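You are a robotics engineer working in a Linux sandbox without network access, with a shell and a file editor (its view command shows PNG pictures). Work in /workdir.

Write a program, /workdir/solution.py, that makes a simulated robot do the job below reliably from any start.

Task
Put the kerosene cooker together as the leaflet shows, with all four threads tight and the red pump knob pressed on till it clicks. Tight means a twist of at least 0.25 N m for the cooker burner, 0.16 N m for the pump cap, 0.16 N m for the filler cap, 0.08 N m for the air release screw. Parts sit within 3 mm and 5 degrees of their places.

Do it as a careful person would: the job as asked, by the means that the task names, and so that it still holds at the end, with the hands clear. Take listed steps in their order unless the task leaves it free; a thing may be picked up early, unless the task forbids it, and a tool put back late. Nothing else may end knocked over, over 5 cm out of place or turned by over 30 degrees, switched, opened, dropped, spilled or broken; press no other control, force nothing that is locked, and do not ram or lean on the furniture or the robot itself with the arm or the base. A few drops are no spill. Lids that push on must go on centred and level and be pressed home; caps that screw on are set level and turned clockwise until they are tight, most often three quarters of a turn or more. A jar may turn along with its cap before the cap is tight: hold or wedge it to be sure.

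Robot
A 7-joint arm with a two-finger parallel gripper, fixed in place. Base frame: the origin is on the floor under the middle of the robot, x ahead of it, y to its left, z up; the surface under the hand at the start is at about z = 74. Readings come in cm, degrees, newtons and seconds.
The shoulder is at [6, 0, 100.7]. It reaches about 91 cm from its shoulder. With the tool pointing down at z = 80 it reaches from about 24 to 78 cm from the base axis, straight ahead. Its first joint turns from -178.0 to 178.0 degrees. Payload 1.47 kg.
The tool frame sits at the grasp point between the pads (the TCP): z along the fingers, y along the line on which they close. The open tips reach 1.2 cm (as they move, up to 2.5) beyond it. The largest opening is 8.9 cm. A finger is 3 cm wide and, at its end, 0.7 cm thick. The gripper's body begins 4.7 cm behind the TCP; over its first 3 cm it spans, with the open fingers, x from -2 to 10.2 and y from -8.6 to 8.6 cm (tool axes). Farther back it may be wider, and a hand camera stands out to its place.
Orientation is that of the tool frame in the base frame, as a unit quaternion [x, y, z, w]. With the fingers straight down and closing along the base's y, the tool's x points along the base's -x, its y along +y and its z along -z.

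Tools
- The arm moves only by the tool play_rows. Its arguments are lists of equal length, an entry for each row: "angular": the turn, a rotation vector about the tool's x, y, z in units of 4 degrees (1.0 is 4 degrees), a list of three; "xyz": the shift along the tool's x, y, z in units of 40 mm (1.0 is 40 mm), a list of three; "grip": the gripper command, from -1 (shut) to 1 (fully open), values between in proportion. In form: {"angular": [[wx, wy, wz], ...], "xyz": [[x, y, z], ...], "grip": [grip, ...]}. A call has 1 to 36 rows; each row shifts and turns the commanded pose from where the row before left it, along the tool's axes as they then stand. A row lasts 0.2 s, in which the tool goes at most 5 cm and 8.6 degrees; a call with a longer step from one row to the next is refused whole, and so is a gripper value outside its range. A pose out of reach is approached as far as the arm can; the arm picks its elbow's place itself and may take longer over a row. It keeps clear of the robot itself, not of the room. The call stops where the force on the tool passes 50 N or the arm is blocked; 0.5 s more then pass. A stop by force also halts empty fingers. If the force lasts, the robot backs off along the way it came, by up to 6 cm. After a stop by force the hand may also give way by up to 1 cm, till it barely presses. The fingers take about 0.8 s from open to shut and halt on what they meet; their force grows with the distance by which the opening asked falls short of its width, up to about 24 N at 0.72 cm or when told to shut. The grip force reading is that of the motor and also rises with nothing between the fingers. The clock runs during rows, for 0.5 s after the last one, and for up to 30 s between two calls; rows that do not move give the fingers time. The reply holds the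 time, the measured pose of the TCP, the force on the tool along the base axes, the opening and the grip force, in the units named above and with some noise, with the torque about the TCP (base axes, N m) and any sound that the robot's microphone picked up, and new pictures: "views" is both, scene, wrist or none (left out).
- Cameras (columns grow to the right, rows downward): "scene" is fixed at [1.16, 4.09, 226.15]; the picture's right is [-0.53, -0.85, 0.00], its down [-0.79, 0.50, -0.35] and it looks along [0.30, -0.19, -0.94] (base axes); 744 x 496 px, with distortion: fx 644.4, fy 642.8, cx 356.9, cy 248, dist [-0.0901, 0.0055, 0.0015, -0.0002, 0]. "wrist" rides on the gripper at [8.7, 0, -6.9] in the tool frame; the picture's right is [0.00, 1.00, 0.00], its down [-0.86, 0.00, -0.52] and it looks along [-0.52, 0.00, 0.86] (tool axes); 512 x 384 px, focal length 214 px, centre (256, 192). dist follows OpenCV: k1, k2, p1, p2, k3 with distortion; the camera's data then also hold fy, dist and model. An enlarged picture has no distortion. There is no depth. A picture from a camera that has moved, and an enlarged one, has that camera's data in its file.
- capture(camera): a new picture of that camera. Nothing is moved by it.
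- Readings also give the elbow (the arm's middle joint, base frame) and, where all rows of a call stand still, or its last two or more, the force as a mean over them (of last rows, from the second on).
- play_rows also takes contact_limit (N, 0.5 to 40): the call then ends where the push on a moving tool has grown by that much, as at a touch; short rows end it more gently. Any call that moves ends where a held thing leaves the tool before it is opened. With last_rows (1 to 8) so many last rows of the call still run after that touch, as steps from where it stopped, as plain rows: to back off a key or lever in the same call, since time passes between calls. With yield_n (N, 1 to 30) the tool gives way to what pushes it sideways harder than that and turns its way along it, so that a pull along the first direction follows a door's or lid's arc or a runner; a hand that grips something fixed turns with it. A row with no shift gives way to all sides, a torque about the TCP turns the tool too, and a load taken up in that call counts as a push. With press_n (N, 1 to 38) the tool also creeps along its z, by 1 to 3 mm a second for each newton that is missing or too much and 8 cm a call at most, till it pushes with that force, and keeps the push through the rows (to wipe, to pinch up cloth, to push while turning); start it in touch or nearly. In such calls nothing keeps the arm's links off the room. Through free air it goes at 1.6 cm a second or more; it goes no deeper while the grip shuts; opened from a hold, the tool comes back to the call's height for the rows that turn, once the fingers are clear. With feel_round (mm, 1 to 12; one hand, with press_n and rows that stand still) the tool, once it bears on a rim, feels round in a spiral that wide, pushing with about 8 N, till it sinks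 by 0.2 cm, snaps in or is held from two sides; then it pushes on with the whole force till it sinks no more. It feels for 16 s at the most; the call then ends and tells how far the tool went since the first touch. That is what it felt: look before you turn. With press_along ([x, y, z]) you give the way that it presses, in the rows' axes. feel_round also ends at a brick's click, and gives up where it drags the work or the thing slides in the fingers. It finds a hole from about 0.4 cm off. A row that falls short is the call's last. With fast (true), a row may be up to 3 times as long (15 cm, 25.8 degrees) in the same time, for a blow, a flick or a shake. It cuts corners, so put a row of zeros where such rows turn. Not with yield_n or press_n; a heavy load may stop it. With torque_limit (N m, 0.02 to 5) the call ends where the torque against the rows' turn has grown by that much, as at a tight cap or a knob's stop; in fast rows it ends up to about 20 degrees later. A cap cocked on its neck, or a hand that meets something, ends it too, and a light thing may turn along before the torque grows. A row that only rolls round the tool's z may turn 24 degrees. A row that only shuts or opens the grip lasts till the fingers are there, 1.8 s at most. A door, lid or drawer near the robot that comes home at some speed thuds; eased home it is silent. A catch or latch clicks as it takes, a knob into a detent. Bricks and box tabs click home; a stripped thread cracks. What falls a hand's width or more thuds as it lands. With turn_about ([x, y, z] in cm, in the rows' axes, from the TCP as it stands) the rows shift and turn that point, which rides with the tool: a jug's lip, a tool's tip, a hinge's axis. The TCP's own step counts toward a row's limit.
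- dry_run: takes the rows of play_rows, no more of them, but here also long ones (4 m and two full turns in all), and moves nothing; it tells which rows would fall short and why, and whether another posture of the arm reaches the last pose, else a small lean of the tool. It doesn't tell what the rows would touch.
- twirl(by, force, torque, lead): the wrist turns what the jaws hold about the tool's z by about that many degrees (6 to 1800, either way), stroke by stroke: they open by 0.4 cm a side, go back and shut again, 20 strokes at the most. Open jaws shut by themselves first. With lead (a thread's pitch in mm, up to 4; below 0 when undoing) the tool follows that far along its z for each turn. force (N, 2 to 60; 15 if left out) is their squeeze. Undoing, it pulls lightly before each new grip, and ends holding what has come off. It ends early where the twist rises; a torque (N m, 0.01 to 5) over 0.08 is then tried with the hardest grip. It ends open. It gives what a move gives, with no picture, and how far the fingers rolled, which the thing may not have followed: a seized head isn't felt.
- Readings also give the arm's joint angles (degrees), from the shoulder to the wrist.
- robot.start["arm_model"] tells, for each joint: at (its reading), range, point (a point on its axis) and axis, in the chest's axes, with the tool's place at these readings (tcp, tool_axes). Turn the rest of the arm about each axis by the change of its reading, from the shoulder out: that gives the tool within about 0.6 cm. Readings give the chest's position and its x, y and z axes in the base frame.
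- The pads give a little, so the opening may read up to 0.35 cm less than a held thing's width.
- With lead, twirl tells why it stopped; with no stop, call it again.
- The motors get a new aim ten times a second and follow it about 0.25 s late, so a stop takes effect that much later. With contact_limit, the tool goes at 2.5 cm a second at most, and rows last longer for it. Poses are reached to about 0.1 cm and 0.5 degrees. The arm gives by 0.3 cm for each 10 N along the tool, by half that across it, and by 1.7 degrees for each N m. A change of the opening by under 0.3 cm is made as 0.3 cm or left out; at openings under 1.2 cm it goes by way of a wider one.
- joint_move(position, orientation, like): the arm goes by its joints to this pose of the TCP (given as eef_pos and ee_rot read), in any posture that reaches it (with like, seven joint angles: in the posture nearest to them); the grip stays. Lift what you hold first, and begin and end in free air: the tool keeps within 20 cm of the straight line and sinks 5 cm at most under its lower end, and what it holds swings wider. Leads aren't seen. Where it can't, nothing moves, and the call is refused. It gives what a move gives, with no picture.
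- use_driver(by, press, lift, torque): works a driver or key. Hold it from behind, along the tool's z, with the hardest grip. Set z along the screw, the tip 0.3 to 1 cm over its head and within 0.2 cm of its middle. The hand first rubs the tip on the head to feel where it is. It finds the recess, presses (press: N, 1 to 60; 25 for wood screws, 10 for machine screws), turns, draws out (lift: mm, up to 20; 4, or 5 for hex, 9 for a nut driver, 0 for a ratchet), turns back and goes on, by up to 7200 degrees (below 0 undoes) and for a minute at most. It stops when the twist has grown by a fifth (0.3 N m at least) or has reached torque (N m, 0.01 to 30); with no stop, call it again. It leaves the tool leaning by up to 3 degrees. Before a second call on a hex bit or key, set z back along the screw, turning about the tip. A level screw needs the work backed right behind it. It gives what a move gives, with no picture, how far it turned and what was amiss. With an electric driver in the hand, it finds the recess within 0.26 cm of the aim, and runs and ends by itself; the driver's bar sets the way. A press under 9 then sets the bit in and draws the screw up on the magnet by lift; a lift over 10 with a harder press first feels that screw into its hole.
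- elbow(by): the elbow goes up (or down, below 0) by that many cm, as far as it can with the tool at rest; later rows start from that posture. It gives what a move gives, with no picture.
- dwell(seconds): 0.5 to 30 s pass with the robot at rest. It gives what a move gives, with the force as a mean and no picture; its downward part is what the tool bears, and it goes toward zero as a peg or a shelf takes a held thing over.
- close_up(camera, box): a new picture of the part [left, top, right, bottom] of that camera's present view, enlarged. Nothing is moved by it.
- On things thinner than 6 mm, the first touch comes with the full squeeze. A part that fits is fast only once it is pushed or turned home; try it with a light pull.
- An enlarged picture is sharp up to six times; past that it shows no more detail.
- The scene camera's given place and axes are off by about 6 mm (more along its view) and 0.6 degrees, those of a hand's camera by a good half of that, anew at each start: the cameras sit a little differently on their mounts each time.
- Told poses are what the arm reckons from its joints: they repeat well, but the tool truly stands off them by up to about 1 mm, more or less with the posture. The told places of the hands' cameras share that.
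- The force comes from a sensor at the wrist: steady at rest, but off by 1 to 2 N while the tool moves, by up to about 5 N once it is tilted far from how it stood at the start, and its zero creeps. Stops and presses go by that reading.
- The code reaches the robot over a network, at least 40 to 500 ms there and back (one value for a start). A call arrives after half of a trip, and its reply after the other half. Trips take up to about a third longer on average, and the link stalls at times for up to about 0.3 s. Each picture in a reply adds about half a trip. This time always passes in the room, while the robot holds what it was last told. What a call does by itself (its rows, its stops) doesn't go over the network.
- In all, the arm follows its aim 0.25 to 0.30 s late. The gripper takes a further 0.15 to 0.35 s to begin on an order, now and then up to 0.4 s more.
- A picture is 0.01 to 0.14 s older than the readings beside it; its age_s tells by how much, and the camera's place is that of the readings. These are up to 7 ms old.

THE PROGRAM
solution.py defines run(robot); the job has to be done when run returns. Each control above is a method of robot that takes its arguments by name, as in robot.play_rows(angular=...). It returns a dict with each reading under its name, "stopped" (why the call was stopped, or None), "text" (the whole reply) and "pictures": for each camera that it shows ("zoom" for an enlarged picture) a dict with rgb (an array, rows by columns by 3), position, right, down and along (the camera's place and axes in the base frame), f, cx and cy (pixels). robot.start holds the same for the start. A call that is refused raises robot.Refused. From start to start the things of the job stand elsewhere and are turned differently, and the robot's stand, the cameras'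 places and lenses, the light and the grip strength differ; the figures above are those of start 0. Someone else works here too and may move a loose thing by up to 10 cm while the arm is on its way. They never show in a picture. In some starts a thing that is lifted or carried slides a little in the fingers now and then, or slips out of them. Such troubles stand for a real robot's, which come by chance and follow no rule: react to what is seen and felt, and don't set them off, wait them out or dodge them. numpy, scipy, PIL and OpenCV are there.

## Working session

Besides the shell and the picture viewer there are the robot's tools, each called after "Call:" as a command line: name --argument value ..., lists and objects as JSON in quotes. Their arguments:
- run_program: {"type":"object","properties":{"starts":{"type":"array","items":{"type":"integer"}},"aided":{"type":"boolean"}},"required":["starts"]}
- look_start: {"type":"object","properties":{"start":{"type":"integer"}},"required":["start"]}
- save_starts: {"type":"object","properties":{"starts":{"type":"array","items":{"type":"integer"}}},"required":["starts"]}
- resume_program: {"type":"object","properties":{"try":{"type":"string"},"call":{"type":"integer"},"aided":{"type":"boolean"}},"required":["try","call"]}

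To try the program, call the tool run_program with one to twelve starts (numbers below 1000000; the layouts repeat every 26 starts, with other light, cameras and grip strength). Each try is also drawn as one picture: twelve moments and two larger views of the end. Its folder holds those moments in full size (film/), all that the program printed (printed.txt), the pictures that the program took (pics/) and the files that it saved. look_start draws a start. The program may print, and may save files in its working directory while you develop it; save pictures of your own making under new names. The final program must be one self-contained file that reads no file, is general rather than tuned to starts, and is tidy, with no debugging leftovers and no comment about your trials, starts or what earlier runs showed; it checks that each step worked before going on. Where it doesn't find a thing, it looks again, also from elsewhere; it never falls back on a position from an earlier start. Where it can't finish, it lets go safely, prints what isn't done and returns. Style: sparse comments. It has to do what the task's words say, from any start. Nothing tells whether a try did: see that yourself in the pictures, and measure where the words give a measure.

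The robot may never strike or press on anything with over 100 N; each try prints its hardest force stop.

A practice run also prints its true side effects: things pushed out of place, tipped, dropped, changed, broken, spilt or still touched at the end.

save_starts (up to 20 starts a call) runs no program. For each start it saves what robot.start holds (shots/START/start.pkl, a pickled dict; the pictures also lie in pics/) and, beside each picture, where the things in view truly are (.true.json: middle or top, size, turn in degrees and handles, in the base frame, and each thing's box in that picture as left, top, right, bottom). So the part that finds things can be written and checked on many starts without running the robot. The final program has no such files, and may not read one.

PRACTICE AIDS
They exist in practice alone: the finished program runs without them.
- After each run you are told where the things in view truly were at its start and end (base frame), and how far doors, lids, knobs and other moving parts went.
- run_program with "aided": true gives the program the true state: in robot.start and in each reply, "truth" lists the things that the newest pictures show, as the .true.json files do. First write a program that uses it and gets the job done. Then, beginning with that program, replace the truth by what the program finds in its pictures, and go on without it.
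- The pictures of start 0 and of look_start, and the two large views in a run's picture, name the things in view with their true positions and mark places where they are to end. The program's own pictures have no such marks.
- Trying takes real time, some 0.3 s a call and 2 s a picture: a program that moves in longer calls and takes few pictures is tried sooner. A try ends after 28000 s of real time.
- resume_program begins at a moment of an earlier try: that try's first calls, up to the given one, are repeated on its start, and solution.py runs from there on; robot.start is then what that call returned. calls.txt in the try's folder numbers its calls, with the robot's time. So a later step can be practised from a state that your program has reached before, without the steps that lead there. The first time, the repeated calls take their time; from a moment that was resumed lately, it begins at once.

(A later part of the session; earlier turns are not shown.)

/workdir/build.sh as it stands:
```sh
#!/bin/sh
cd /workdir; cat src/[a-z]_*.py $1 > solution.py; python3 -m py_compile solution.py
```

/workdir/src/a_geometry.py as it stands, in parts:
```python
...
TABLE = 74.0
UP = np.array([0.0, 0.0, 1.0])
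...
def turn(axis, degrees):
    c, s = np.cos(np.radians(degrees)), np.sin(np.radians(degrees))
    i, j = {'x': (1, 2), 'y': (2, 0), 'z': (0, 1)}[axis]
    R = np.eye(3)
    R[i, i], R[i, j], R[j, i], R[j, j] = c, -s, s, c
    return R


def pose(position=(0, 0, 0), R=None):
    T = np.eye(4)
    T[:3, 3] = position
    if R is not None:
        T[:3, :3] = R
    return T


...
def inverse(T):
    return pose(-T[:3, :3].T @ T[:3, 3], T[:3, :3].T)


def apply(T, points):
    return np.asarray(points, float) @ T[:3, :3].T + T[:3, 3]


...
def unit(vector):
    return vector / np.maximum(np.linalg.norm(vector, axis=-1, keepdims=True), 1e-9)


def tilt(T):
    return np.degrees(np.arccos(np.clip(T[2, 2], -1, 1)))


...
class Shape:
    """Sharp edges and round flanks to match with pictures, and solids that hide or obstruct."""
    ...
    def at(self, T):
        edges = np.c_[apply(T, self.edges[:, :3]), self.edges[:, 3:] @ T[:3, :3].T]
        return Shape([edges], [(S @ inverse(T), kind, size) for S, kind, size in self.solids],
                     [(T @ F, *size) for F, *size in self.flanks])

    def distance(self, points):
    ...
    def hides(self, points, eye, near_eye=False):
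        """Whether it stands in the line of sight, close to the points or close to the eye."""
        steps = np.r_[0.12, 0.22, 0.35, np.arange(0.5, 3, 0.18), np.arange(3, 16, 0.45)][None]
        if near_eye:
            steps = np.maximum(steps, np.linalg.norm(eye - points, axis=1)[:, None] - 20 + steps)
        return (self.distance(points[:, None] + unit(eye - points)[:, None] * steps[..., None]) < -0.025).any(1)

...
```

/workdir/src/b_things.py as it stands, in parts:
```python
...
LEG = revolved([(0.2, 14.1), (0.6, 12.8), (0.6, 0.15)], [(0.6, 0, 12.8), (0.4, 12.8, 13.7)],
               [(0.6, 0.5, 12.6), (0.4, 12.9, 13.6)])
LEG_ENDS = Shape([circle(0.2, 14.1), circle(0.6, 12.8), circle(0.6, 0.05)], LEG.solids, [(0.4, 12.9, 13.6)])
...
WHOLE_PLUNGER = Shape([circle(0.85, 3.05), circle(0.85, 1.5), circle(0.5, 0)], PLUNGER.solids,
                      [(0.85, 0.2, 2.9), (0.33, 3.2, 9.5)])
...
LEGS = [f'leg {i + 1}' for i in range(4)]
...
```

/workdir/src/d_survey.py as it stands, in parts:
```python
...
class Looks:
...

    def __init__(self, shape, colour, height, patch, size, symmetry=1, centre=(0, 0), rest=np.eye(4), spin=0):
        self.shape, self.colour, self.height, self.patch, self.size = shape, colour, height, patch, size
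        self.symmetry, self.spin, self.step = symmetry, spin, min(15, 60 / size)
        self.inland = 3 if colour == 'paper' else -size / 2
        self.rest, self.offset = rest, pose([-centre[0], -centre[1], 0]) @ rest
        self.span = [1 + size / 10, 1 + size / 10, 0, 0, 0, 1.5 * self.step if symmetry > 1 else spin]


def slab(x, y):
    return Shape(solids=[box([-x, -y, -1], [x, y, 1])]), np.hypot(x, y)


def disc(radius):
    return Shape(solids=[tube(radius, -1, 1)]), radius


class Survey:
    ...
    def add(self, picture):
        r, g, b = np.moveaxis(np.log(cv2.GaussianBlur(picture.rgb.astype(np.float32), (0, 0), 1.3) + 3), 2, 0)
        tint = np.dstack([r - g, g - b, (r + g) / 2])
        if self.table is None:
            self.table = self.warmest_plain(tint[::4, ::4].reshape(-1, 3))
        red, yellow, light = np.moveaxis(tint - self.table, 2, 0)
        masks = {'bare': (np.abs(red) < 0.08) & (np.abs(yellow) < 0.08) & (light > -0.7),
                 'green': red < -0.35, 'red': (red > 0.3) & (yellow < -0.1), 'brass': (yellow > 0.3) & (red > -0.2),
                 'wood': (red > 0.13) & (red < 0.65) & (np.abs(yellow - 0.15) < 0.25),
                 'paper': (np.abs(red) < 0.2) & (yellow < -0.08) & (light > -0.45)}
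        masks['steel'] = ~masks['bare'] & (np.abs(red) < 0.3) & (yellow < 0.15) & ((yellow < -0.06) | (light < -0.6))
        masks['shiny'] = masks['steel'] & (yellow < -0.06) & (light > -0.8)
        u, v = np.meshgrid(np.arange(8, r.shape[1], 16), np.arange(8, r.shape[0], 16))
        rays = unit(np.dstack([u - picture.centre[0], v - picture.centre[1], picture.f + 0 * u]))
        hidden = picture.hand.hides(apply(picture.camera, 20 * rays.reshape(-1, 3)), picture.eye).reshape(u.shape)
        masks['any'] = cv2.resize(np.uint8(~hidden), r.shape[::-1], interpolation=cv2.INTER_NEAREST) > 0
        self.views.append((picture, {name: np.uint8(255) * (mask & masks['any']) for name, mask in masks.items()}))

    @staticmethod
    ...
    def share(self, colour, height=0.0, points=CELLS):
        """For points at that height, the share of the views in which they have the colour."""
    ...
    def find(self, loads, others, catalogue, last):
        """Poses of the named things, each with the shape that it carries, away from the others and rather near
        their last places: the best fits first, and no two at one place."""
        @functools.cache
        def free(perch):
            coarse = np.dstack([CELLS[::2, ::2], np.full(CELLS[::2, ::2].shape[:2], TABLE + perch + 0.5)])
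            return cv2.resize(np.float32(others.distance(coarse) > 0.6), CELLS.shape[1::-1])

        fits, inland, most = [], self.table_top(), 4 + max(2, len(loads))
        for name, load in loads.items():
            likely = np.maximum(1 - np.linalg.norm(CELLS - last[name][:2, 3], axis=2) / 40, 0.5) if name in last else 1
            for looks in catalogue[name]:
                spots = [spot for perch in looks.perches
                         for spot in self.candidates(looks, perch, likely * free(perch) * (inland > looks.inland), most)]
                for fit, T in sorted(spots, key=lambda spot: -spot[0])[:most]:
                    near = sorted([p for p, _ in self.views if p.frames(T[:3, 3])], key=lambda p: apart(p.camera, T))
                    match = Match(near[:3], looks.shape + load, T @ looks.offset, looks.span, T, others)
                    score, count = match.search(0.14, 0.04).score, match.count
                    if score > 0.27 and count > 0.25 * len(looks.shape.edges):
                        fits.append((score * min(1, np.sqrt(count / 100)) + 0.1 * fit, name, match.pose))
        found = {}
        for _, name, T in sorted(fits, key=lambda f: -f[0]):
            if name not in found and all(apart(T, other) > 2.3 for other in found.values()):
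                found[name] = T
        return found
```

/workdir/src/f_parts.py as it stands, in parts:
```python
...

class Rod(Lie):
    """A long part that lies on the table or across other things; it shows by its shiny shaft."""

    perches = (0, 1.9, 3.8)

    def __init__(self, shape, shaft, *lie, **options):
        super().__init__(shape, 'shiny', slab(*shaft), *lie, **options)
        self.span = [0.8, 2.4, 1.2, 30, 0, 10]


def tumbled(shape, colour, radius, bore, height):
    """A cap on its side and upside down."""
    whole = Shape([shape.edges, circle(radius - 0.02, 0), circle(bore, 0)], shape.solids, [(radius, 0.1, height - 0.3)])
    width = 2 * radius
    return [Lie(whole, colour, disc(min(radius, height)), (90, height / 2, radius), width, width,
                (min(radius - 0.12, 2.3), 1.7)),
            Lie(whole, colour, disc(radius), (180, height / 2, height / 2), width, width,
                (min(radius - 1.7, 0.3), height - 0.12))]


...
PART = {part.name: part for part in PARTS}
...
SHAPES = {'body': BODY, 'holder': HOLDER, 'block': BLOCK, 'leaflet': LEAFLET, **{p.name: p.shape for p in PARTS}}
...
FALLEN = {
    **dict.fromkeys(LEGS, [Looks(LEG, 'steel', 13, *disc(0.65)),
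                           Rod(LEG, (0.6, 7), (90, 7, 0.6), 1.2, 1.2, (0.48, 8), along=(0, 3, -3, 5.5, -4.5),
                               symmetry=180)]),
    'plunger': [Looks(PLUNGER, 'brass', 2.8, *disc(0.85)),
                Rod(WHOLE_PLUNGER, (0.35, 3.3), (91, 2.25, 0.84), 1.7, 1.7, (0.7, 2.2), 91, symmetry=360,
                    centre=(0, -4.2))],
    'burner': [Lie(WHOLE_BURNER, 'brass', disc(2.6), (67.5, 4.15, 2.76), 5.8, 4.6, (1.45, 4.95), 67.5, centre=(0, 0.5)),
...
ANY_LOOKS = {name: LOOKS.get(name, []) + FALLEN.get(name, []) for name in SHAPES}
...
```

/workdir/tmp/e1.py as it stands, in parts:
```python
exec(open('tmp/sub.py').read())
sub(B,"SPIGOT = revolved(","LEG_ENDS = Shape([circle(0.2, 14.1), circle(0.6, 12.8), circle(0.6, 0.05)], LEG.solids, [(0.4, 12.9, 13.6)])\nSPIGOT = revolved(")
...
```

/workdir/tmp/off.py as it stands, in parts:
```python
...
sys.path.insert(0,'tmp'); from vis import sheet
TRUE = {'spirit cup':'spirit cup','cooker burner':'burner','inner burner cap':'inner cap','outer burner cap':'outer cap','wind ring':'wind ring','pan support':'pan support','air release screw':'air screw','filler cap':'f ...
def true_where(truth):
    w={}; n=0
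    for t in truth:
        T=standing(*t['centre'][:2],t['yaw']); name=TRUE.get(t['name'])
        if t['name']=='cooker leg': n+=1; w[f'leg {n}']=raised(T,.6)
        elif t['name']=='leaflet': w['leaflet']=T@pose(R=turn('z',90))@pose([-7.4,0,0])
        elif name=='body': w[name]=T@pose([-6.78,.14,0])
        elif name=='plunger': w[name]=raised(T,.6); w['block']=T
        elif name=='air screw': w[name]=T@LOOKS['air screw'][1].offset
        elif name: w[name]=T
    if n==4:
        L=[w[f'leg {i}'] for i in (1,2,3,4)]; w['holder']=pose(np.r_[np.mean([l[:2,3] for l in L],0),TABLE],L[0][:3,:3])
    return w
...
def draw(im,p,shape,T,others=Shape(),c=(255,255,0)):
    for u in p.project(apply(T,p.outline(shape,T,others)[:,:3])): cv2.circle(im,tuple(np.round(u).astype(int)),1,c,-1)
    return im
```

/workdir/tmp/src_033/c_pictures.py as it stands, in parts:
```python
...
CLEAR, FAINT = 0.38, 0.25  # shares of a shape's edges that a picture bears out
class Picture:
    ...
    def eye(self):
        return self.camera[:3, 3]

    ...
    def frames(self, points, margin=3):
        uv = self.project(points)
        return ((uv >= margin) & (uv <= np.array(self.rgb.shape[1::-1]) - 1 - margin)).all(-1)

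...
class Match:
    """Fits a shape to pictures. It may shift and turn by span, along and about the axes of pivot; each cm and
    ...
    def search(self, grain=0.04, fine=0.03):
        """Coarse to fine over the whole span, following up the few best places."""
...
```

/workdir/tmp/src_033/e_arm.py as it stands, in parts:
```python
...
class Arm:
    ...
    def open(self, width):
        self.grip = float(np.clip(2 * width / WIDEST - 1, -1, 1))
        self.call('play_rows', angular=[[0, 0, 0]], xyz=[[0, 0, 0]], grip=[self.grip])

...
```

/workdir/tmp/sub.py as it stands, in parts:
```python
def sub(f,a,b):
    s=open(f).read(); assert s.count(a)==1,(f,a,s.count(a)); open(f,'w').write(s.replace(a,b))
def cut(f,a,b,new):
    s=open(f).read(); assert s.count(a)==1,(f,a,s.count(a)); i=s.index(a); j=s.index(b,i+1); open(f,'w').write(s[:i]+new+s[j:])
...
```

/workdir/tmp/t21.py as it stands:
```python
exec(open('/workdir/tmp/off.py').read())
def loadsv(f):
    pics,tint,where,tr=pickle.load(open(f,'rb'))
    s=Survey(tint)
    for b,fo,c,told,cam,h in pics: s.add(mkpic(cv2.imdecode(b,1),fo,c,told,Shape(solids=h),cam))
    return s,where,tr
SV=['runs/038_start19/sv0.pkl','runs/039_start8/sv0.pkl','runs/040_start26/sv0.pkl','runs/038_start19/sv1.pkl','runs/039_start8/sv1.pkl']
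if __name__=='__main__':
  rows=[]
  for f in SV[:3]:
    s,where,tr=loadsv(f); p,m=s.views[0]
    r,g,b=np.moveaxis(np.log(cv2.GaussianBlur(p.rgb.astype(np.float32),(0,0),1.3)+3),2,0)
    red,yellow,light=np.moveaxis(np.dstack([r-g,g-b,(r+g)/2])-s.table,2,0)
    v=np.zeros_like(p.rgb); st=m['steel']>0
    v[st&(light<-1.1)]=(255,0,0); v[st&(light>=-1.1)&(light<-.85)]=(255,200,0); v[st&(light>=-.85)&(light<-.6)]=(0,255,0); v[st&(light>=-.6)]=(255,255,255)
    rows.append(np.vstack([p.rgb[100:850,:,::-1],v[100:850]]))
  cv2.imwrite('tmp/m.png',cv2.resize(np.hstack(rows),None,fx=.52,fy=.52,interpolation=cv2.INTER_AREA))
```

```bash
cd /workdir && cat tmp/sub.py
python3 - <<'EOT'
exec(open('tmp/sub.py').read())
sub(D,'''        self.span = [1 + size / 10, 1 + size / 10, 0, 0, 0, 1.5 * self.step if symmetry > 1 else spin]
''','''        self.span = [1 + size / 10, 1 + size / 10, 0, 0, 0, 1.5 * self.step if symmetry > 1 else spin]

    def match(self, pictures, load, T, others):
        return Match(pictures, self.shape + load, T @ self.offset, self.span, T, others).search(0.14, 0.04)
''')
sub(D,'''                    match = Match(near[:3], looks.shape + load, T @ looks.offset, looks.span, T, others)
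                    score, count = match.search(0.14, 0.04).score, match.count
''','''                    match = looks.match(near[:3], load, T, others)
                    score, count = match.score, match.count
''')
cut(F,'    perches = (0, 1.9, 3.8)','def tumbled','''    perches = (0, 3.3)

    def __init__(self, shape, shaft, *lie, **options):
        super().__init__(shape, 'shiny', slab(*shaft), *lie, **options)
        self.middle = apply(inverse(self.offset), self.height * UP)[2] * UP

    def match(self, pictures, load, T, others):
        """Fits it as the first picture shows it, then in the ways that this picture cannot tell."""
        first = super().match(pictures[:1], load, T, others)
        if first.score < FAINT:
            return first
        middle, along = apply(first.pose, self.middle), first.pose[:3, 2]
        across = unit(np.cross(along, pictures[0].eye - middle))
        pivot = pose(middle, np.c_[across, along, np.cross(across, along)])
        return Match(pictures, self.shape, first.pose, [0.1, 1, 3, 36, 0, 0], pivot, others,
                     [0, 0, 0.01, 0.002, 0, 0]).search(0.14, 0.04)


''')
EOT
./build.sh tmp/devlib.py; cat tmp/off.py; cat > tmp/t22.py <<'EOT'
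exec(open('/workdir/tmp/t21.py').read().split('if __name')[0])
import time
TN={'spirit cup':'spirit cup','burner':'cooker burner','inner cap':'inner burner cap','outer cap':'outer burner cap','wind ring':'wind ring','filler cap':'filler cap','plunger':'pump plunger','pump cap':'pump cap','knob':'pump knob',**{l:'cooker leg' for l in LEGS}}
for f in SV:
    s,where,tr=loadsv(f)
    for name in (sys.argv[1:] or TN):
        ts=[t for t in tr if t['name']==TN[name] and np.hypot(*(np.array(t['centre'][:2])-where[name][:2,3]))<6]
        if not ts: continue
        t=min(ts,key=lambda t:np.hypot(*(np.array(t['centre'][:2])-where[name][:2,3])))
        if sum(p.frames(np.array(t['centre']),30) for p,_ in s.views)<2: continue
        others=sum((SHAPES[n].at(T) for n,T in where.items() if n!=name),Shape())
        t0=time.time(); r=s.find({name:Shape()},others,ANY_LOOKS,{name:pose([3,-3,0])@where[name]})
        T=r.get(name)
        if T is not None:
            c=apply(T,PART[name].height/2*UP); t2=min([u for u in tr if u['name']==TN[name]],key=lambda u:np.linalg.norm(c-u['centre']))
        print(f[5:16],name,'true tilt',t['tilt'],'z',t['centre'][2],'->',None if T is None else (round(tilt(T)),np.round(c-t2['centre'],1).tolist(),'' if t2 is t else f"other {t2['tilt']}"),round(time.time()-t0),'s',flush=True)
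EOT
(timeout 550 python3 tmp/t22.py "leg 1" "leg 2" > tmp/o1.txt 2>&1 &  timeout 550 python3 tmp/t22.py "leg 3" "leg 4" plunger > tmp/o2.txt 2>&1; wait); cat tmp/o1.txt tmp/o2.txt
```

```text
def sub(f,a,b):
    s=open(f).read(); assert s.count(a)==1,(f,a,s.count(a)); open(f,'w').write(s.replace(a,b))
def cut(f,a,b,new):
    s=open(f).read(); assert s.count(a)==1,(f,a,s.count(a)); i=s.index(a); j=s.index(b,i+1); open(f,'w').write(s[:i]+new+s[j:])
GEO,B,C,D,A,F,G,H=[f'/workdir/src/{n}.py' for n in 'a_geometry b_things c_pictures d_survey e_arm f_parts g_scene h_job'.split()]
L='/workdir/tmp/devlib.py'
import pickle,time,glob,sys,os
os.chdir('/workdir')
exec(''.join(open(f).read() for f in sorted(glob.glob('src/[a-z]_*.py'))))
sys.path.insert(0,'tmp'); from vis import sheet
TRUE = {'spirit cup':'spirit cup','cooker burner':'burner','inner burner cap':'inner cap','outer burner cap':'outer cap','wind ring':'wind ring','pan support':'pan support','air release screw':'air screw','filler cap':'filler cap','pump plunger':'plunger','pump cap':'pump cap','pump knob':'knob','kerosene cooker body':'body'}
def true_where(truth):
    w={}; n=0
    for t in truth:
        T=standing(*t['centre'][:2],t['yaw']); name=TRUE.get(t['name'])
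        if t['name']=='cooker leg': n+=1; w[f'leg {n}']=raised(T,.6)
        elif t['name']=='leaflet': w['leaflet']=T@pose(R=turn('z',90))@pose([-7.4,0,0])
        elif name=='body': w[name]=T@pose([-6.78,.14,0])
        elif name=='plunger': w[name]=raised(T,.6); w['block']=T
        elif name=='air screw': w[name]=T@LOOKS['air screw'][1].offset
        elif name: w[name]=T
    if n==4:
        L=[w[f'leg {i}'] for i in (1,2,3,4)]; w['holder']=pose(np.r_[np.mean([l[:2,3] for l in L],0),TABLE],L[0][:3,:3])
    return w
def mkpic(rgb,f,centre,told,hand,camera=None):
    p=Picture(dict(rgb=rgb,f=f,cx=centre[0]+.5,cy=centre[1]+.5,position=told[:3,3],right=told[:3,0],down=told[:3,1],along=told[:3,2]),hand=hand)
    if camera is not None: p.camera=camera
    return p
def draw(im,p,shape,T,others=Shape(),c=(255,255,0)):
    for u in p.project(apply(T,p.outline(shape,T,others)[:,:3])): cv2.circle(im,tuple(np.round(u).astype(int)),1,c,-1)
    return im
038_start19 leg 1 true tilt 75 z 76.4 -> (99, [17.6, -22.5, 1.3], 'other 80') 19 s
039_start8/ leg 1 true tilt 90 z 74.6 -> (91, [-0.0, 0.1, 0.2], '') 19 s
039_start8/ leg 2 true tilt 95 z 77.6 -> (90, [-0.0, 0.1, 0.1], 'other 90') 23 s
040_start26 leg 1 true tilt 90 z 74.6 -> (88, [-1.0, 0.5, 0.2], 'other 90') 15 s
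040_start26 leg 2 true tilt 90 z 74.6 -> (87, [-0.9, 0.4, 0.0], 'other 90') 14 s
038_start19 leg 4 true tilt 80 z 75.8 -> (101, [0.7, -0.4, -1.1], '') 16 s
038_start19 plunger true tilt 131 z 77.4 -> (77, [-5.0, -2.6, -3.0], '') 22 s
039_start8/ leg 3 true tilt 90 z 74.6 -> (91, [-0.2, 0.0, 0.2], '') 22 s
039_start8/ leg 4 true tilt 90 z 78.2 -> (90, [-0.0, 0.1, 0.1], 'other 90') 18 s
040_start26 leg 3 true tilt 120 z 77.7 -> (87, [-0.9, 0.4, 0.0], 'other 90') 19 s
040_start26 plunger true tilt 86 z 75.2 -> (68, [4.0, 1.5, -0.1], '') 22 s
038_start19 plunger true tilt 131 z 77.4 -> (0, [19.9, 22.4, 1.5], '') 13 s
039_start8/ plunger true tilt 91 z 74.8 -> (88, [-0.0, -0.0, 0.2], '') 17 s
```

```bash
cd /workdir && cat > tmp/t23.py <<'EOT'
exec(open('/workdir/tmp/t21.py').read().split('if __name')[0])
import time
name=sys.argv[1]; TN={'plunger':'pump plunger'}.get(name,'cooker leg'); ims=[]
for f in SV[:int(sys.argv[2])]:
    s,where,tr=loadsv(f); looks=FALLEN[name][1]
    others=sum((SHAPES[n].at(T) for n,T in where.items() if n!=name and not (n in LEGS and name in LEGS)),Shape())
    ts=[t for t in tr if t['name']==TN]
    print(f,[(t['tilt'],t['centre']) for t in ts],[np.round(p.eye).tolist() for p,_ in s.views])
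    M=[]; m0=Rod.match
    def mm(self,pictures,load,T,others):
        r=m0(self,pictures,load,T,others); M.append((T,r)); return r
    Rod.match=mm; s.find({name:Shape()},others,{name:[looks]},{name:pose([3,-3,0])@where[name]}); Rod.match=m0
    im=s.views[0][0].rgb[:,:,::-1].copy()
    for T,m in M:
        c=apply(m.pose,PART[name].height/2*UP); t=min(ts,key=lambda u:np.linalg.norm(c-u['centre']))
        print('   perch',round(T[2,3]-TABLE,1),'score',round(m.score,2),m.count,'tilt',round(tilt(m.pose)),'true',t['tilt'],np.round(c-t['centre'],1).tolist())
        if m.score>.27: draw(im,s.views[0][0],m.shape,m.pose,others,(255,255,0) if m.score>.4 else (0,0,255))
    ims.append(im[60:900])
cv2.imwrite(f'tmp/m_{name[:3]}.png',cv2.resize(np.hstack(ims[:3]),None,fx=.55,fy=.55,interpolation=cv2.INTER_AREA))
EOT
(timeout 550 python3 tmp/t23.py "leg 4" 3 > tmp/o1.txt 2>&1 &  timeout 550 python3 tmp/t23.py plunger 3 > tmp/o2.txt 2>&1; wait); cat tmp/o1.txt tmp/o2.txt
```

```text
runs/038_start19/sv0.pkl [(80, [56.3, 12.8, 75.8]), (0, [51.8, 41.7, 81.6]), (90, [74.2, 29.1, 74.6]), (75, [51.7, 24.5, 76.4])] [[49.0, 9.0, 120.0], [42.0, 25.0, 120.0], [60.0, 23.0, 105.0]]
   perch 0.0 score 0.35 204 tilt 101 true 80 [0.7, -0.4, -1.1]
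   perch 0.0 score 0.27 288 tilt 89 true 80 [0.2, -0.2, -1.9]
   perch 3.3 score 0.21 114 tilt 90 true 80 [15.6, -9.6, 2.1]
   perch 3.3 score 0.41 54 tilt 88 true 80 [17.1, -8.0, 2.0]
   perch 3.3 score 0.31 219 tilt 90 true 80 [0.6, -1.6, -0.1]
   perch 3.3 score 0.31 77 tilt 84 true 80 [16.5, -21.8, 2.1]
runs/039_start8/sv0.pkl [(90, [64.5, 16.2, 78.2]), (90, [42.4, 21.1, 74.6]), (95, [55.3, 10.4, 77.6]), (90, [46.7, 31.3, 74.6])] [[52.0, 3.0, 120.0], [47.0, 21.0, 119.0], [65.0, 16.0, 105.0]]
   perch 3.3 score 0.33 340 tilt 88 true 95 [-0.0, -0.1, 0.4]
   perch 0.0 score 0.41 342 tilt 91 true 90 [-0.0, 0.1, 0.2]
   perch 0.0 score 0.39 320 tilt 91 true 90 [-0.2, 0.0, 0.2]
   perch 3.3 score 0.22 114 tilt 90 true 90 [0.8, -2.6, -0.3]
   perch 3.3 score 0.22 125 tilt 87 true 90 [8.2, -1.5, -0.6]
   perch 3.3 score 0.18 329 tilt 92 true 95 [-1.6, -2.8, 0.7]
runs/040_start26/sv0.pkl [(90, [57.7, -14.0, 74.6]), (120, [38.1, -34.8, 77.7]), (90, [57.5, -26.8, 74.6]), (90, [59.4, -28.2, 74.6])] [[31.0, -32.0, 119.0], [42.0, -19.0, 119.0], [48.0, -36.0, 105.0]]
   perch 0.0 score 0.42 139 tilt 103 true 90 [1.6, 1.4, -1.2]
   perch 0.0 score 0.45 212 tilt 87 true 90 [-0.8, 0.4, 0.0]
   perch 3.3 score 0.43 101 tilt 109 true 90 [-0.2, 0.6, 3.6]
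   perch 3.3 score 0.45 196 tilt 88 true 90 [0.3, -1.5, 3.7]
   perch 0.0 score 0.39 201 tilt 93 true 90 [-0.3, 0.1, -1.7]
   perch 0.0 score 0.45 214 tilt 87 true 90 [-0.8, 0.4, -0.0]
runs/038_start19/sv0.pkl [(131, [29.6, -21.8, 77.4])] [[49.0, 9.0, 120.0], [42.0, 25.0, 120.0], [60.0, 23.0, 105.0]]
   perch 3.3 score 0.24 101 tilt 105 true 131 [-3.2, 3.0, 0.2]
   perch 0.0 score 0.25 110 tilt 89 true 131 [-4.8, 0.2, -2.7]
   perch 0.0 score 0.25 70 tilt 89 true 131 [-4.4, 2.3, -2.7]
   perch 0.0 score 0.35 72 tilt 77 true 131 [-5.0, -2.6, -3.0]
   perch 0.0 score 0.43 33 tilt 91 true 131 [-4.6, -5.2, -2.5]
   perch 3.3 score 0.44 44 tilt 82 true 131 [-2.8, 5.4, 0.5]
runs/039_start8/sv0.pkl [(91, [49.3, -29.6, 74.8])] [[52.0, 3.0, 120.0], [47.0, 21.0, 119.0], [65.0, 16.0, 105.0]]
   perch 0.0 score 0.44 299 tilt 68 true 91 [-6.1, 52.2, -0.6]
   perch 0.0 score 0.28 412 tilt 93 true 91 [-2.6, 54.0, -0.0]
   perch 0.0 score 0.37 276 tilt 78 true 91 [-9.4, 47.8, -0.6]
   perch 0.0 score 0.28 432 tilt 118 true 91 [-6.8, 48.9, 1.1]
   perch 3.3 score 0.34 254 tilt 68 true 91 [5.6, 40.0, 1.6]
   perch 3.3 score 0.3 377 tilt 98 true 91 [7.8, 41.3, 2.8]
runs/040_start26/sv0.pkl [(86, [49.2, -32.0, 75.2])] [[31.0, -32.0, 119.0], [42.0, -19.0, 119.0], [48.0, -36.0, 105.0]]
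   perch 0.0 score 0.39 273 tilt 69 true 86 [10.7, 2.3, -2.3]
   perch 0.0 score 0.4 324 tilt 92 true 86 [5.3, 1.8, -2.1]
   perch 0.0 score 0.42 280 tilt 68 true 86 [4.0, 1.5, -0.1]
   perch 0.0 score 0.37 209 tilt 79 true 86 [13.5, 4.8, -1.7]
   perch 0.0 score 0.31 389 tilt 94 true 86 [9.4, 4.5, -1.2]
   perch 0.0 score 0.29 303 tilt 91 true 86 [6.0, 0.9, -1.3]
```

View /workdir/tmp/m_leg.png

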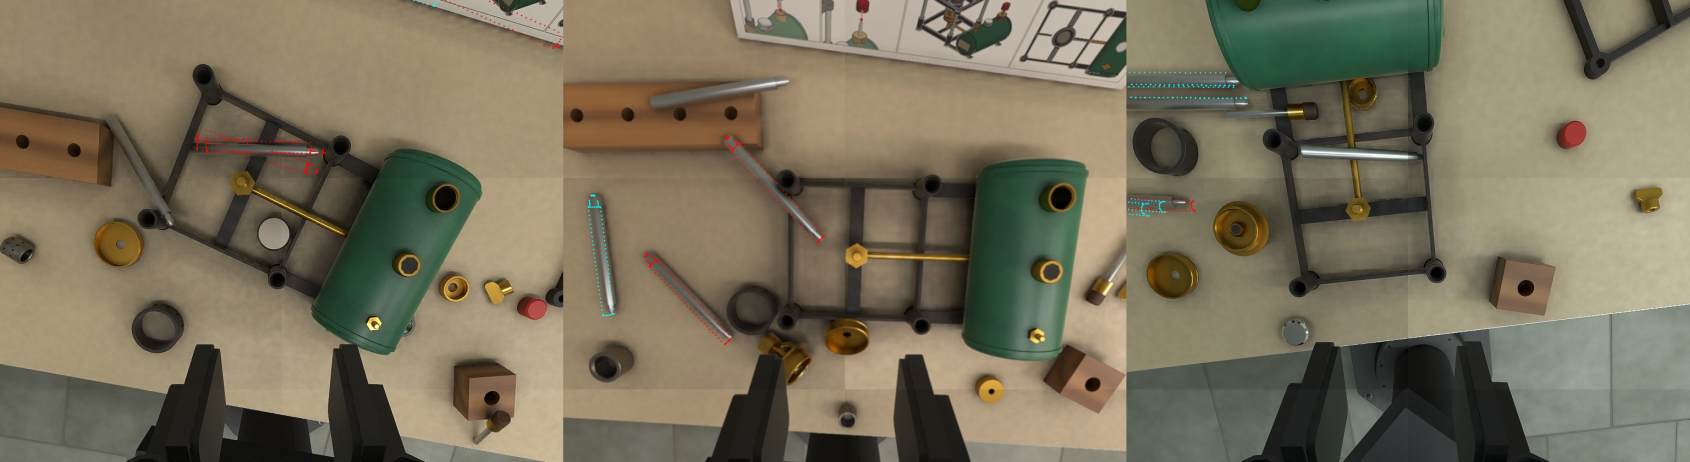

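```bash
cd /workdir && cat > tmp/t24.py <<'EOT'
exec(open('/workdir/tmp/t21.py').read().split('if __name')[0])
rows=[]
for f in SV[:3]:
    s,where,tr=loadsv(f); col=[]
    for p,m in (s.views[0],s.views[2]):
        v=p.rgb[:,:,::-1]//2; v[m['steel']>0]=(120,60,0); v[m['shiny']>0]=(255,255,255); col.append(v[60:900])
    rows.append(np.vstack(col))
cv2.imwrite('tmp/m.png',cv2.resize(np.hstack(rows),None,fx=.5,fy=.5,interpolation=cv2.INTER_AREA))
EOT
python3 tmp/t24.py
```

```text
(no output)
```

View /workdir/tmp/m.png

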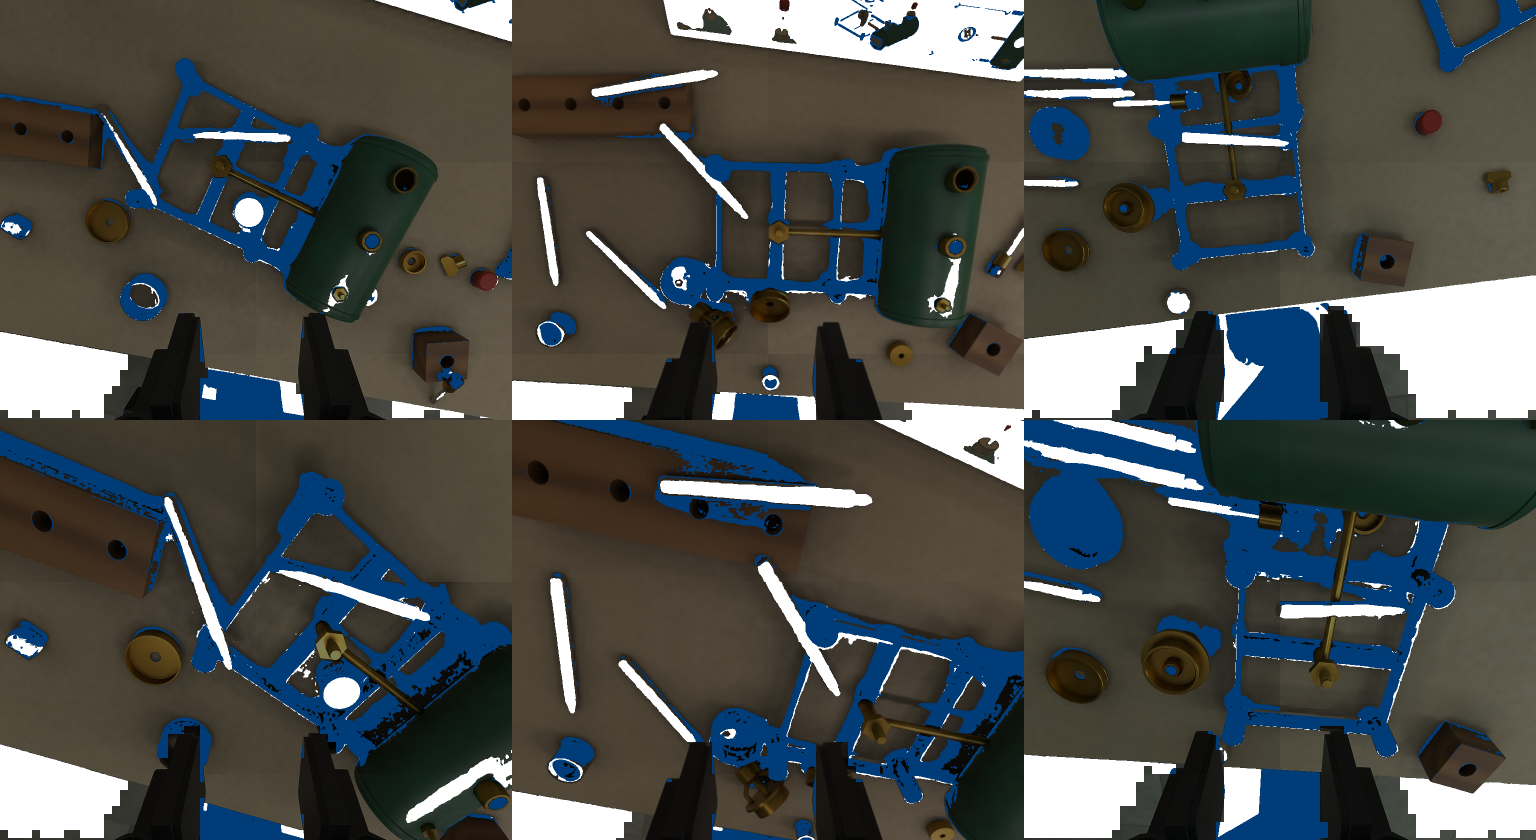

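```bash
cd /workdir && grep -n "peer" tmp/dev_cur.py | head -3; cp tmp/src_033/d_survey.py src/d_survey.py; python3 - <<'EOT'
exec(open('tmp/sub.py').read())
sub(D,'''        masks['steel'] = ~masks['bare'] & (np.abs(red) < 0.3) & (yellow < 0.15) & ((yellow < -0.06) | (light < -0.6))
''','''        masks['steel'] = ~masks['bare'] & (np.abs(red) < 0.3) & (yellow < 0.15) & ((yellow < -0.06) | (light < -0.6))
        shiny = masks['steel'] & (yellow < -0.06) & (light > -0.8)
        masks['shiny'] = ndimage.binary_opening(shiny, iterations=2)
''')
EOT
sed -n 75,120p src/d_survey.py
```

```text
91:            job.peer(T,h,aside); p=job.overview()
        top = np.zeros(labels.shape, np.uint8)
        if labels.any():
            wide = np.flatnonzero(np.bincount(labels.ravel())[1:] > 150 / CELL ** 2) + 1
            corners = np.argwhere(np.isin(labels, wide) if len(wide) else labels)[:, ::-1]
            cv2.fillConvexPoly(top, cv2.convexHull(np.int32(corners)), 1)
        return CELL * (ndimage.distance_transform_edt(top) - ndimage.distance_transform_edt(1 - top))

    def candidates(self, looks, free, count):
        """The likeliest poses of a patch of that colour and outline with bare table round it."""
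        inside, around = self.share(looks.colour, looks.height), self.share('bare', looks.height)
        span = np.arange(-int(looks.size / CELL) - 6, int(looks.size / CELL) + 7) * CELL
        offsets = np.dstack([*np.meshgrid(span, span, indexing='ij'), np.zeros((len(span),) * 2)])
        found = []
        for yaw in np.arange(0, looks.symmetry, looks.step):
            gap = looks.patch.distance(offsets @ turn('z', yaw))
            core, band = np.float32(gap < 0.05), np.float32((gap > 0.7) & (gap < 2))
            fill = cv2.filter2D(inside, -1, core / core.sum())
            fit = fill * (1 + cv2.filter2D(around - inside, -1, band / band.sum())) * free
            peaks = np.argwhere((fit == cv2.dilate(fit, np.ones((9, 9)))) & (fit > 0.25))
            found += [(fit[i, j], standing(*CELLS[i, j], yaw)) for i, j in peaks]
        best = []
        for fit, T in sorted(found, key=lambda f: -f[0]):
            if len(best) < count and all(apart(T, B) > 2.5 or T[:3, 0] @ B[:3, 0] < 0.9 for _, B in best):
                best.append((fit, T))
        return best

    def find(self, loads, others, catalogue, last):
        """Poses of the named things, each with the shape that it carries, away from the others and rather near
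        their last places: the best fits first, and no two at one place."""
        coarse = np.dstack([CELLS[::2, ::2], np.full(CELLS[::2, ::2].shape[:2], TABLE + 0.5)])
        free = cv2.resize(np.float32(others.distance(coarse) > 0.6), CELLS.shape[1::-1])
        fits, inland = [], self.table_top()
        for name, load in loads.items():
            likely = np.maximum(1 - np.linalg.norm(CELLS - last[name][:2, 3], axis=2) / 40, 0.5) if name in last else 1
            for looks in catalogue[name]:
                for fit, T in self.candidates(looks, likely * free * (inland > looks.inland), 4 + max(2, len(loads))):
                    near = sorted([p for p, _ in self.views if p.frames(T[:3, 3])], key=lambda p: apart(p.camera, T))
                    match = Match(near[:3], looks.shape + load, T @ looks.offset, looks.span, T, others)
                    score, count = match.search(0.14, 0.04).score, match.count
                    if score > 0.27 and count > 0.25 * len(looks.shape.edges):
                        fits.append((score * min(1, np.sqrt(count / 100)) + 0.1 * fit, name, match.pose))
        found = {}
        for _, name, T in sorted(fits, key=lambda f: -f[0]):
            if name not in found and all(apart(T, other) > 2.3 for other in found.values()):
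                found[name] = T
        return found
```

```bash
cd /workdir && python3 - <<'EOT'
exec(open('tmp/sub.py').read())
sub(D,'''        shiny = masks['steel'] & (yellow < -0.06) & (light > -0.8)
        masks['shiny'] = ndimage.binary_opening(shiny, iterations=2)
''','''        masks['shiny'] = masks['steel'] & (yellow < -0.06) & (light > -0.8)
''')
sub(D,'''        self.views.append((picture, {name: np.uint8(255) * (mask & masks['any']) for name, mask in masks.items()}))
''','''        masks = {name: np.uint8(255) * (mask & masks['any']) for name, mask in masks.items()}
        masks['shiny'] = cv2.GaussianBlur(masks['shiny'], (0, 0), 4)
        self.views.append((picture, masks))
''')
sub(D,'''    def __init__(self, shape, colour, height, patch, size,''','''    shaft = None

    def __init__(self, shape, colour, height, patch, size,''')
sub(D,'''    def find(self, loads, others, catalogue, last):''','''    def streaks(self):
        """Long and thin shiny patches: each with its picture and the pixels of its two ends."""
        for picture, masks in self.views:
            for contour in cv2.findContours(np.uint8(masks['shiny'] > 110), cv2.RETR_LIST, cv2.CHAIN_APPROX_SIMPLE)[0]:
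                middle, (a, b), angle = cv2.minAreaRect(contour)
                if max(a, b) > 4 * max(min(a, b), 8):
                    yield picture, middle + np.outer([-0.5, 0.5], turn('z', angle + 90 * (b > a))[:2, 0] * max(a, b))

    def rods(self, shaft, others):
        """Scores and poses of a part with that shiny shaft. Its ends are at the heights where the views agree."""
        _, low, high = shaft
        heights = np.array(list(itertools.product(np.arange(0.6, 10, 0.2), repeat=2)))
        along = np.linspace(-0.075, 1.075, 24)
        for picture, ends in self.streaks():
            rays = np.c_[ends - picture.centre, [picture.f] * 2] @ picture.camera[:3, :3].T
            tips = picture.eye + rays * ((TABLE + heights - picture.eye[2]) / rays[:, 2])[..., None]
            points = tips[:, :1] + (tips[:, 1:] - tips[:, :1]) * along[:, None]
            length = np.linalg.norm(tips[:, 1] - tips[:, 0], axis=1) / (high - low)
            scores = self.share('shiny', points[..., 2] - TABLE, points[..., :2]) @ np.sign(along * (1 - along)) / 20
            scores -= np.maximum(3 * (length - 1.1), 0.6 * (1 - length).clip(0)) + 0.01 * heights.mean(1)
            best = scores.argmax()
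            middle, z = tips[best].mean(0), unit(tips[best, 1] - tips[best, 0])
            if scores[best] > 0.4 and others.hides(points[best], picture.eye).mean() < 0.5 \\
                    and others.distance(middle) > -0.3:
                x = unit(np.cross(UP, z))
                yield scores[best], pose(middle - z * (low + high) / 2, np.c_[x, np.cross(z, x), z])

    def find(self, loads, others, catalogue, last):''')
cut(F,'class Rod(Lie):','def tumbled','')
sub(F,'''Rod(LEG, (0.6, 7), (90, 7, 0.6), 1.2, 1.2, (0.48, 8), along=(0, 3, -3, 5.5, -4.5),
                               symmetry=180)]),''','''Rod(LEG, LEG_ENDS, (0.6, 0, 14), (90, 7, 0.6), 1.2, 1.2, (0.48, 8),
                               along=(0, 3, -3, 5.5, -4.5))]),''')
sub(F,'''Rod(WHOLE_PLUNGER, (0.35, 3.3), (91, 2.25, 0.84), 1.7, 1.7, (0.7, 2.2), 91, symmetry=360,
                    centre=(0, -4.2))],''','''Rod(WHOLE_PLUNGER, WHOLE_PLUNGER, (0.33, 3, 9.8), (91, 2.25, 0.84), 1.7, 1.7, (0.7, 2.2), 91)],''')
sub(F,'def tumbled','''class Rod(Lie):
    """A long part that lies on the table or across other things. It shows by its shiny shaft, and its ends tell
    which way round it lies."""

    def __init__(self, shape, ends, shaft, *lie, **options):
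        super().__init__(shape, 'shiny', disc(1), *lie, **options)
        self.ends, self.shaft = ends, shaft


def tumbled''')
EOT
cat > tmp/t23.py <<'EOT'
exec(open('/workdir/tmp/t21.py').read().split('if __name')[0])
for f in SV:
  s,where,tr=loadsv(f)
  for name,TN in (('leg 4','cooker leg'),('plunger','pump plunger')):
    looks=FALLEN[name][1]
    others=sum((SHAPES[n].at(T) for n,T in where.items() if n not in LEGS+['plunger']),Shape())
    ts=[t for t in tr if t['name']==TN]; t0=time.time()
    R=list(s.rods(looks.shaft,others))
    print(f,name,[t['tilt'] for t in ts],round(time.time()-t0,1))
    for sc,T in sorted(R,key=lambda r:-r[0]):
        cs=[apply(T,z*UP) for z in ((7,) if TN=='cooker leg' else (4.9,12.8-4.9))]
        c,t=min([(c,t) for c in cs for t in ts],key=lambda u:np.linalg.norm(u[0]-u[1]['centre']))
        print(f"   {sc:.2f} tilt {round(tilt(T))} true {t['tilt']}",np.round(c-t['centre'],1).tolist(),end=' |')
    print()
EOT
python3 tmp/t23.py
```

```text
runs/038_start19/sv0.pkl leg 4 [80, 0, 90, 75] 0.1
   0.84 tilt 83 true 80 [0.1, -0.2, 0.2] |   0.83 tilt 80 true 80 [0.1, -0.4, 0.0] |   0.77 tilt 77 true 80 [0.2, -1.1, 0.1] |   0.74 tilt 74 true 75 [0.1, 0.1, 0.2] |   0.67 tilt 77 true 75 [-0.2, -0.3, 0.5] |   0.60 tilt 74 true 75 [-1.4, -1.3, 0.8] |
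runs/038_start19/sv0.pkl plunger [131] 0.0

runs/039_start8/sv0.pkl leg 4 [90, 90, 95, 90] 0.1
   0.94 tilt 91 true 90 [0.1, -0.1, 0.1] |   0.93 tilt 91 true 90 [0.1, -0.1, 0.1] |   0.93 tilt 90 true 90 [0.0, 0.0, 0.0] |   0.93 tilt 88 true 90 [0.1, -0.0, 0.0] |   0.93 tilt 91 true 90 [0.1, -0.0, 0.1] |   0.93 tilt 91 true 90 [0.0, -0.1, 0.1] |   0.91 tilt 95 true 95 [0.0, -0.1, 0.2] |   0.91 tilt 96 true 95 [0.0, -0.1, 0.1] |   0.91 tilt 96 true 95 [0.0, -0.1, 0.1] |   0.91 tilt 89 true 90 [0.1, -0.1, 0.1] |   0.90 tilt 91 true 90 [0.1, -0.2, 0.3] |   0.72 tilt 91 true 90 [0.9, 0.8, 0.1] |   0.60 tilt 43 true 95 [-5.4, -37.3, 1.6] |
runs/039_start8/sv0.pkl plunger [91] 0.1
   0.69 tilt 142 true 91 [-0.6, 0.9, 1.3] |
runs/040_start26/sv0.pkl leg 4 [90, 120, 90, 90] 0.1
   0.94 tilt 90 true 90 [0.3, -0.0, 0.0] |   0.85 tilt 124 true 120 [0.4, 0.4, 0.6] |   0.84 tilt 59 true 120 [0.3, 0.3, 0.7] |   0.84 tilt 93 true 90 [-0.3, -0.5, 0.4] |   0.84 tilt 122 true 120 [0.4, 0.3, 0.7] |   0.83 tilt 89 true 90 [0.1, -0.0, 0.3] |   0.80 tilt 87 true 90 [-0.5, -0.6, 0.3] |   0.79 tilt 93 true 90 [-0.7, -0.6, 0.3] |   0.78 tilt 89 true 90 [-0.9, -0.8, 0.1] |   0.48 tilt 95 true 90 [-2.9, -2.1, 0.3] |   0.45 tilt 86 true 90 [-3.1, -2.3, 0.2] |   0.40 tilt 97 true 90 [-7.0, -4.2, 0.8] |
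runs/040_start26/sv0.pkl plunger [86] 0.1
   0.78 tilt 93 true 86 [4.5, 15.0, -0.3] |   0.75 tilt 86 true 86 [4.2, 14.8, -0.3] |   0.70 tilt 97 true 86 [0.1, 0.0, 0.0] |   0.68 tilt 92 true 86 [0.2, 0.2, 0.3] |
runs/038_start19/sv1.pkl leg 4 [80, 0, 90, 75] 0.0

runs/038_start19/sv1.pkl plunger [131] 0.0

runs/039_start8/sv1.pkl leg 4 [90, 90, 95, 90] 0.1
   0.85 tilt 72 true 95 [-0.9, -0.8, -0.8] |   0.80 tilt 60 true 90 [-0.9, -4.5, 4.2] |   0.46 tilt 85 true 95 [-4.6, -40.7, -2.7] |   0.45 tilt 85 true 95 [-4.6, -40.7, -2.7] |   0.44 tilt 83 true 95 [-4.6, -40.8, -2.6] |
runs/039_start8/sv1.pkl plunger [91] 0.1
   0.77 tilt 88 true 91 [0.0, -0.1, 0.1] |   0.76 tilt 98 true 91 [-8.7, 41.7, 7.9] |   0.74 tilt 83 true 91 [0.1, -0.2, 0.4] |   0.74 tilt 85 true 91 [0.1, -0.1, 0.2] |   0.40 tilt 85 true 91 [-2.1, -8.7, 1.6] |
```

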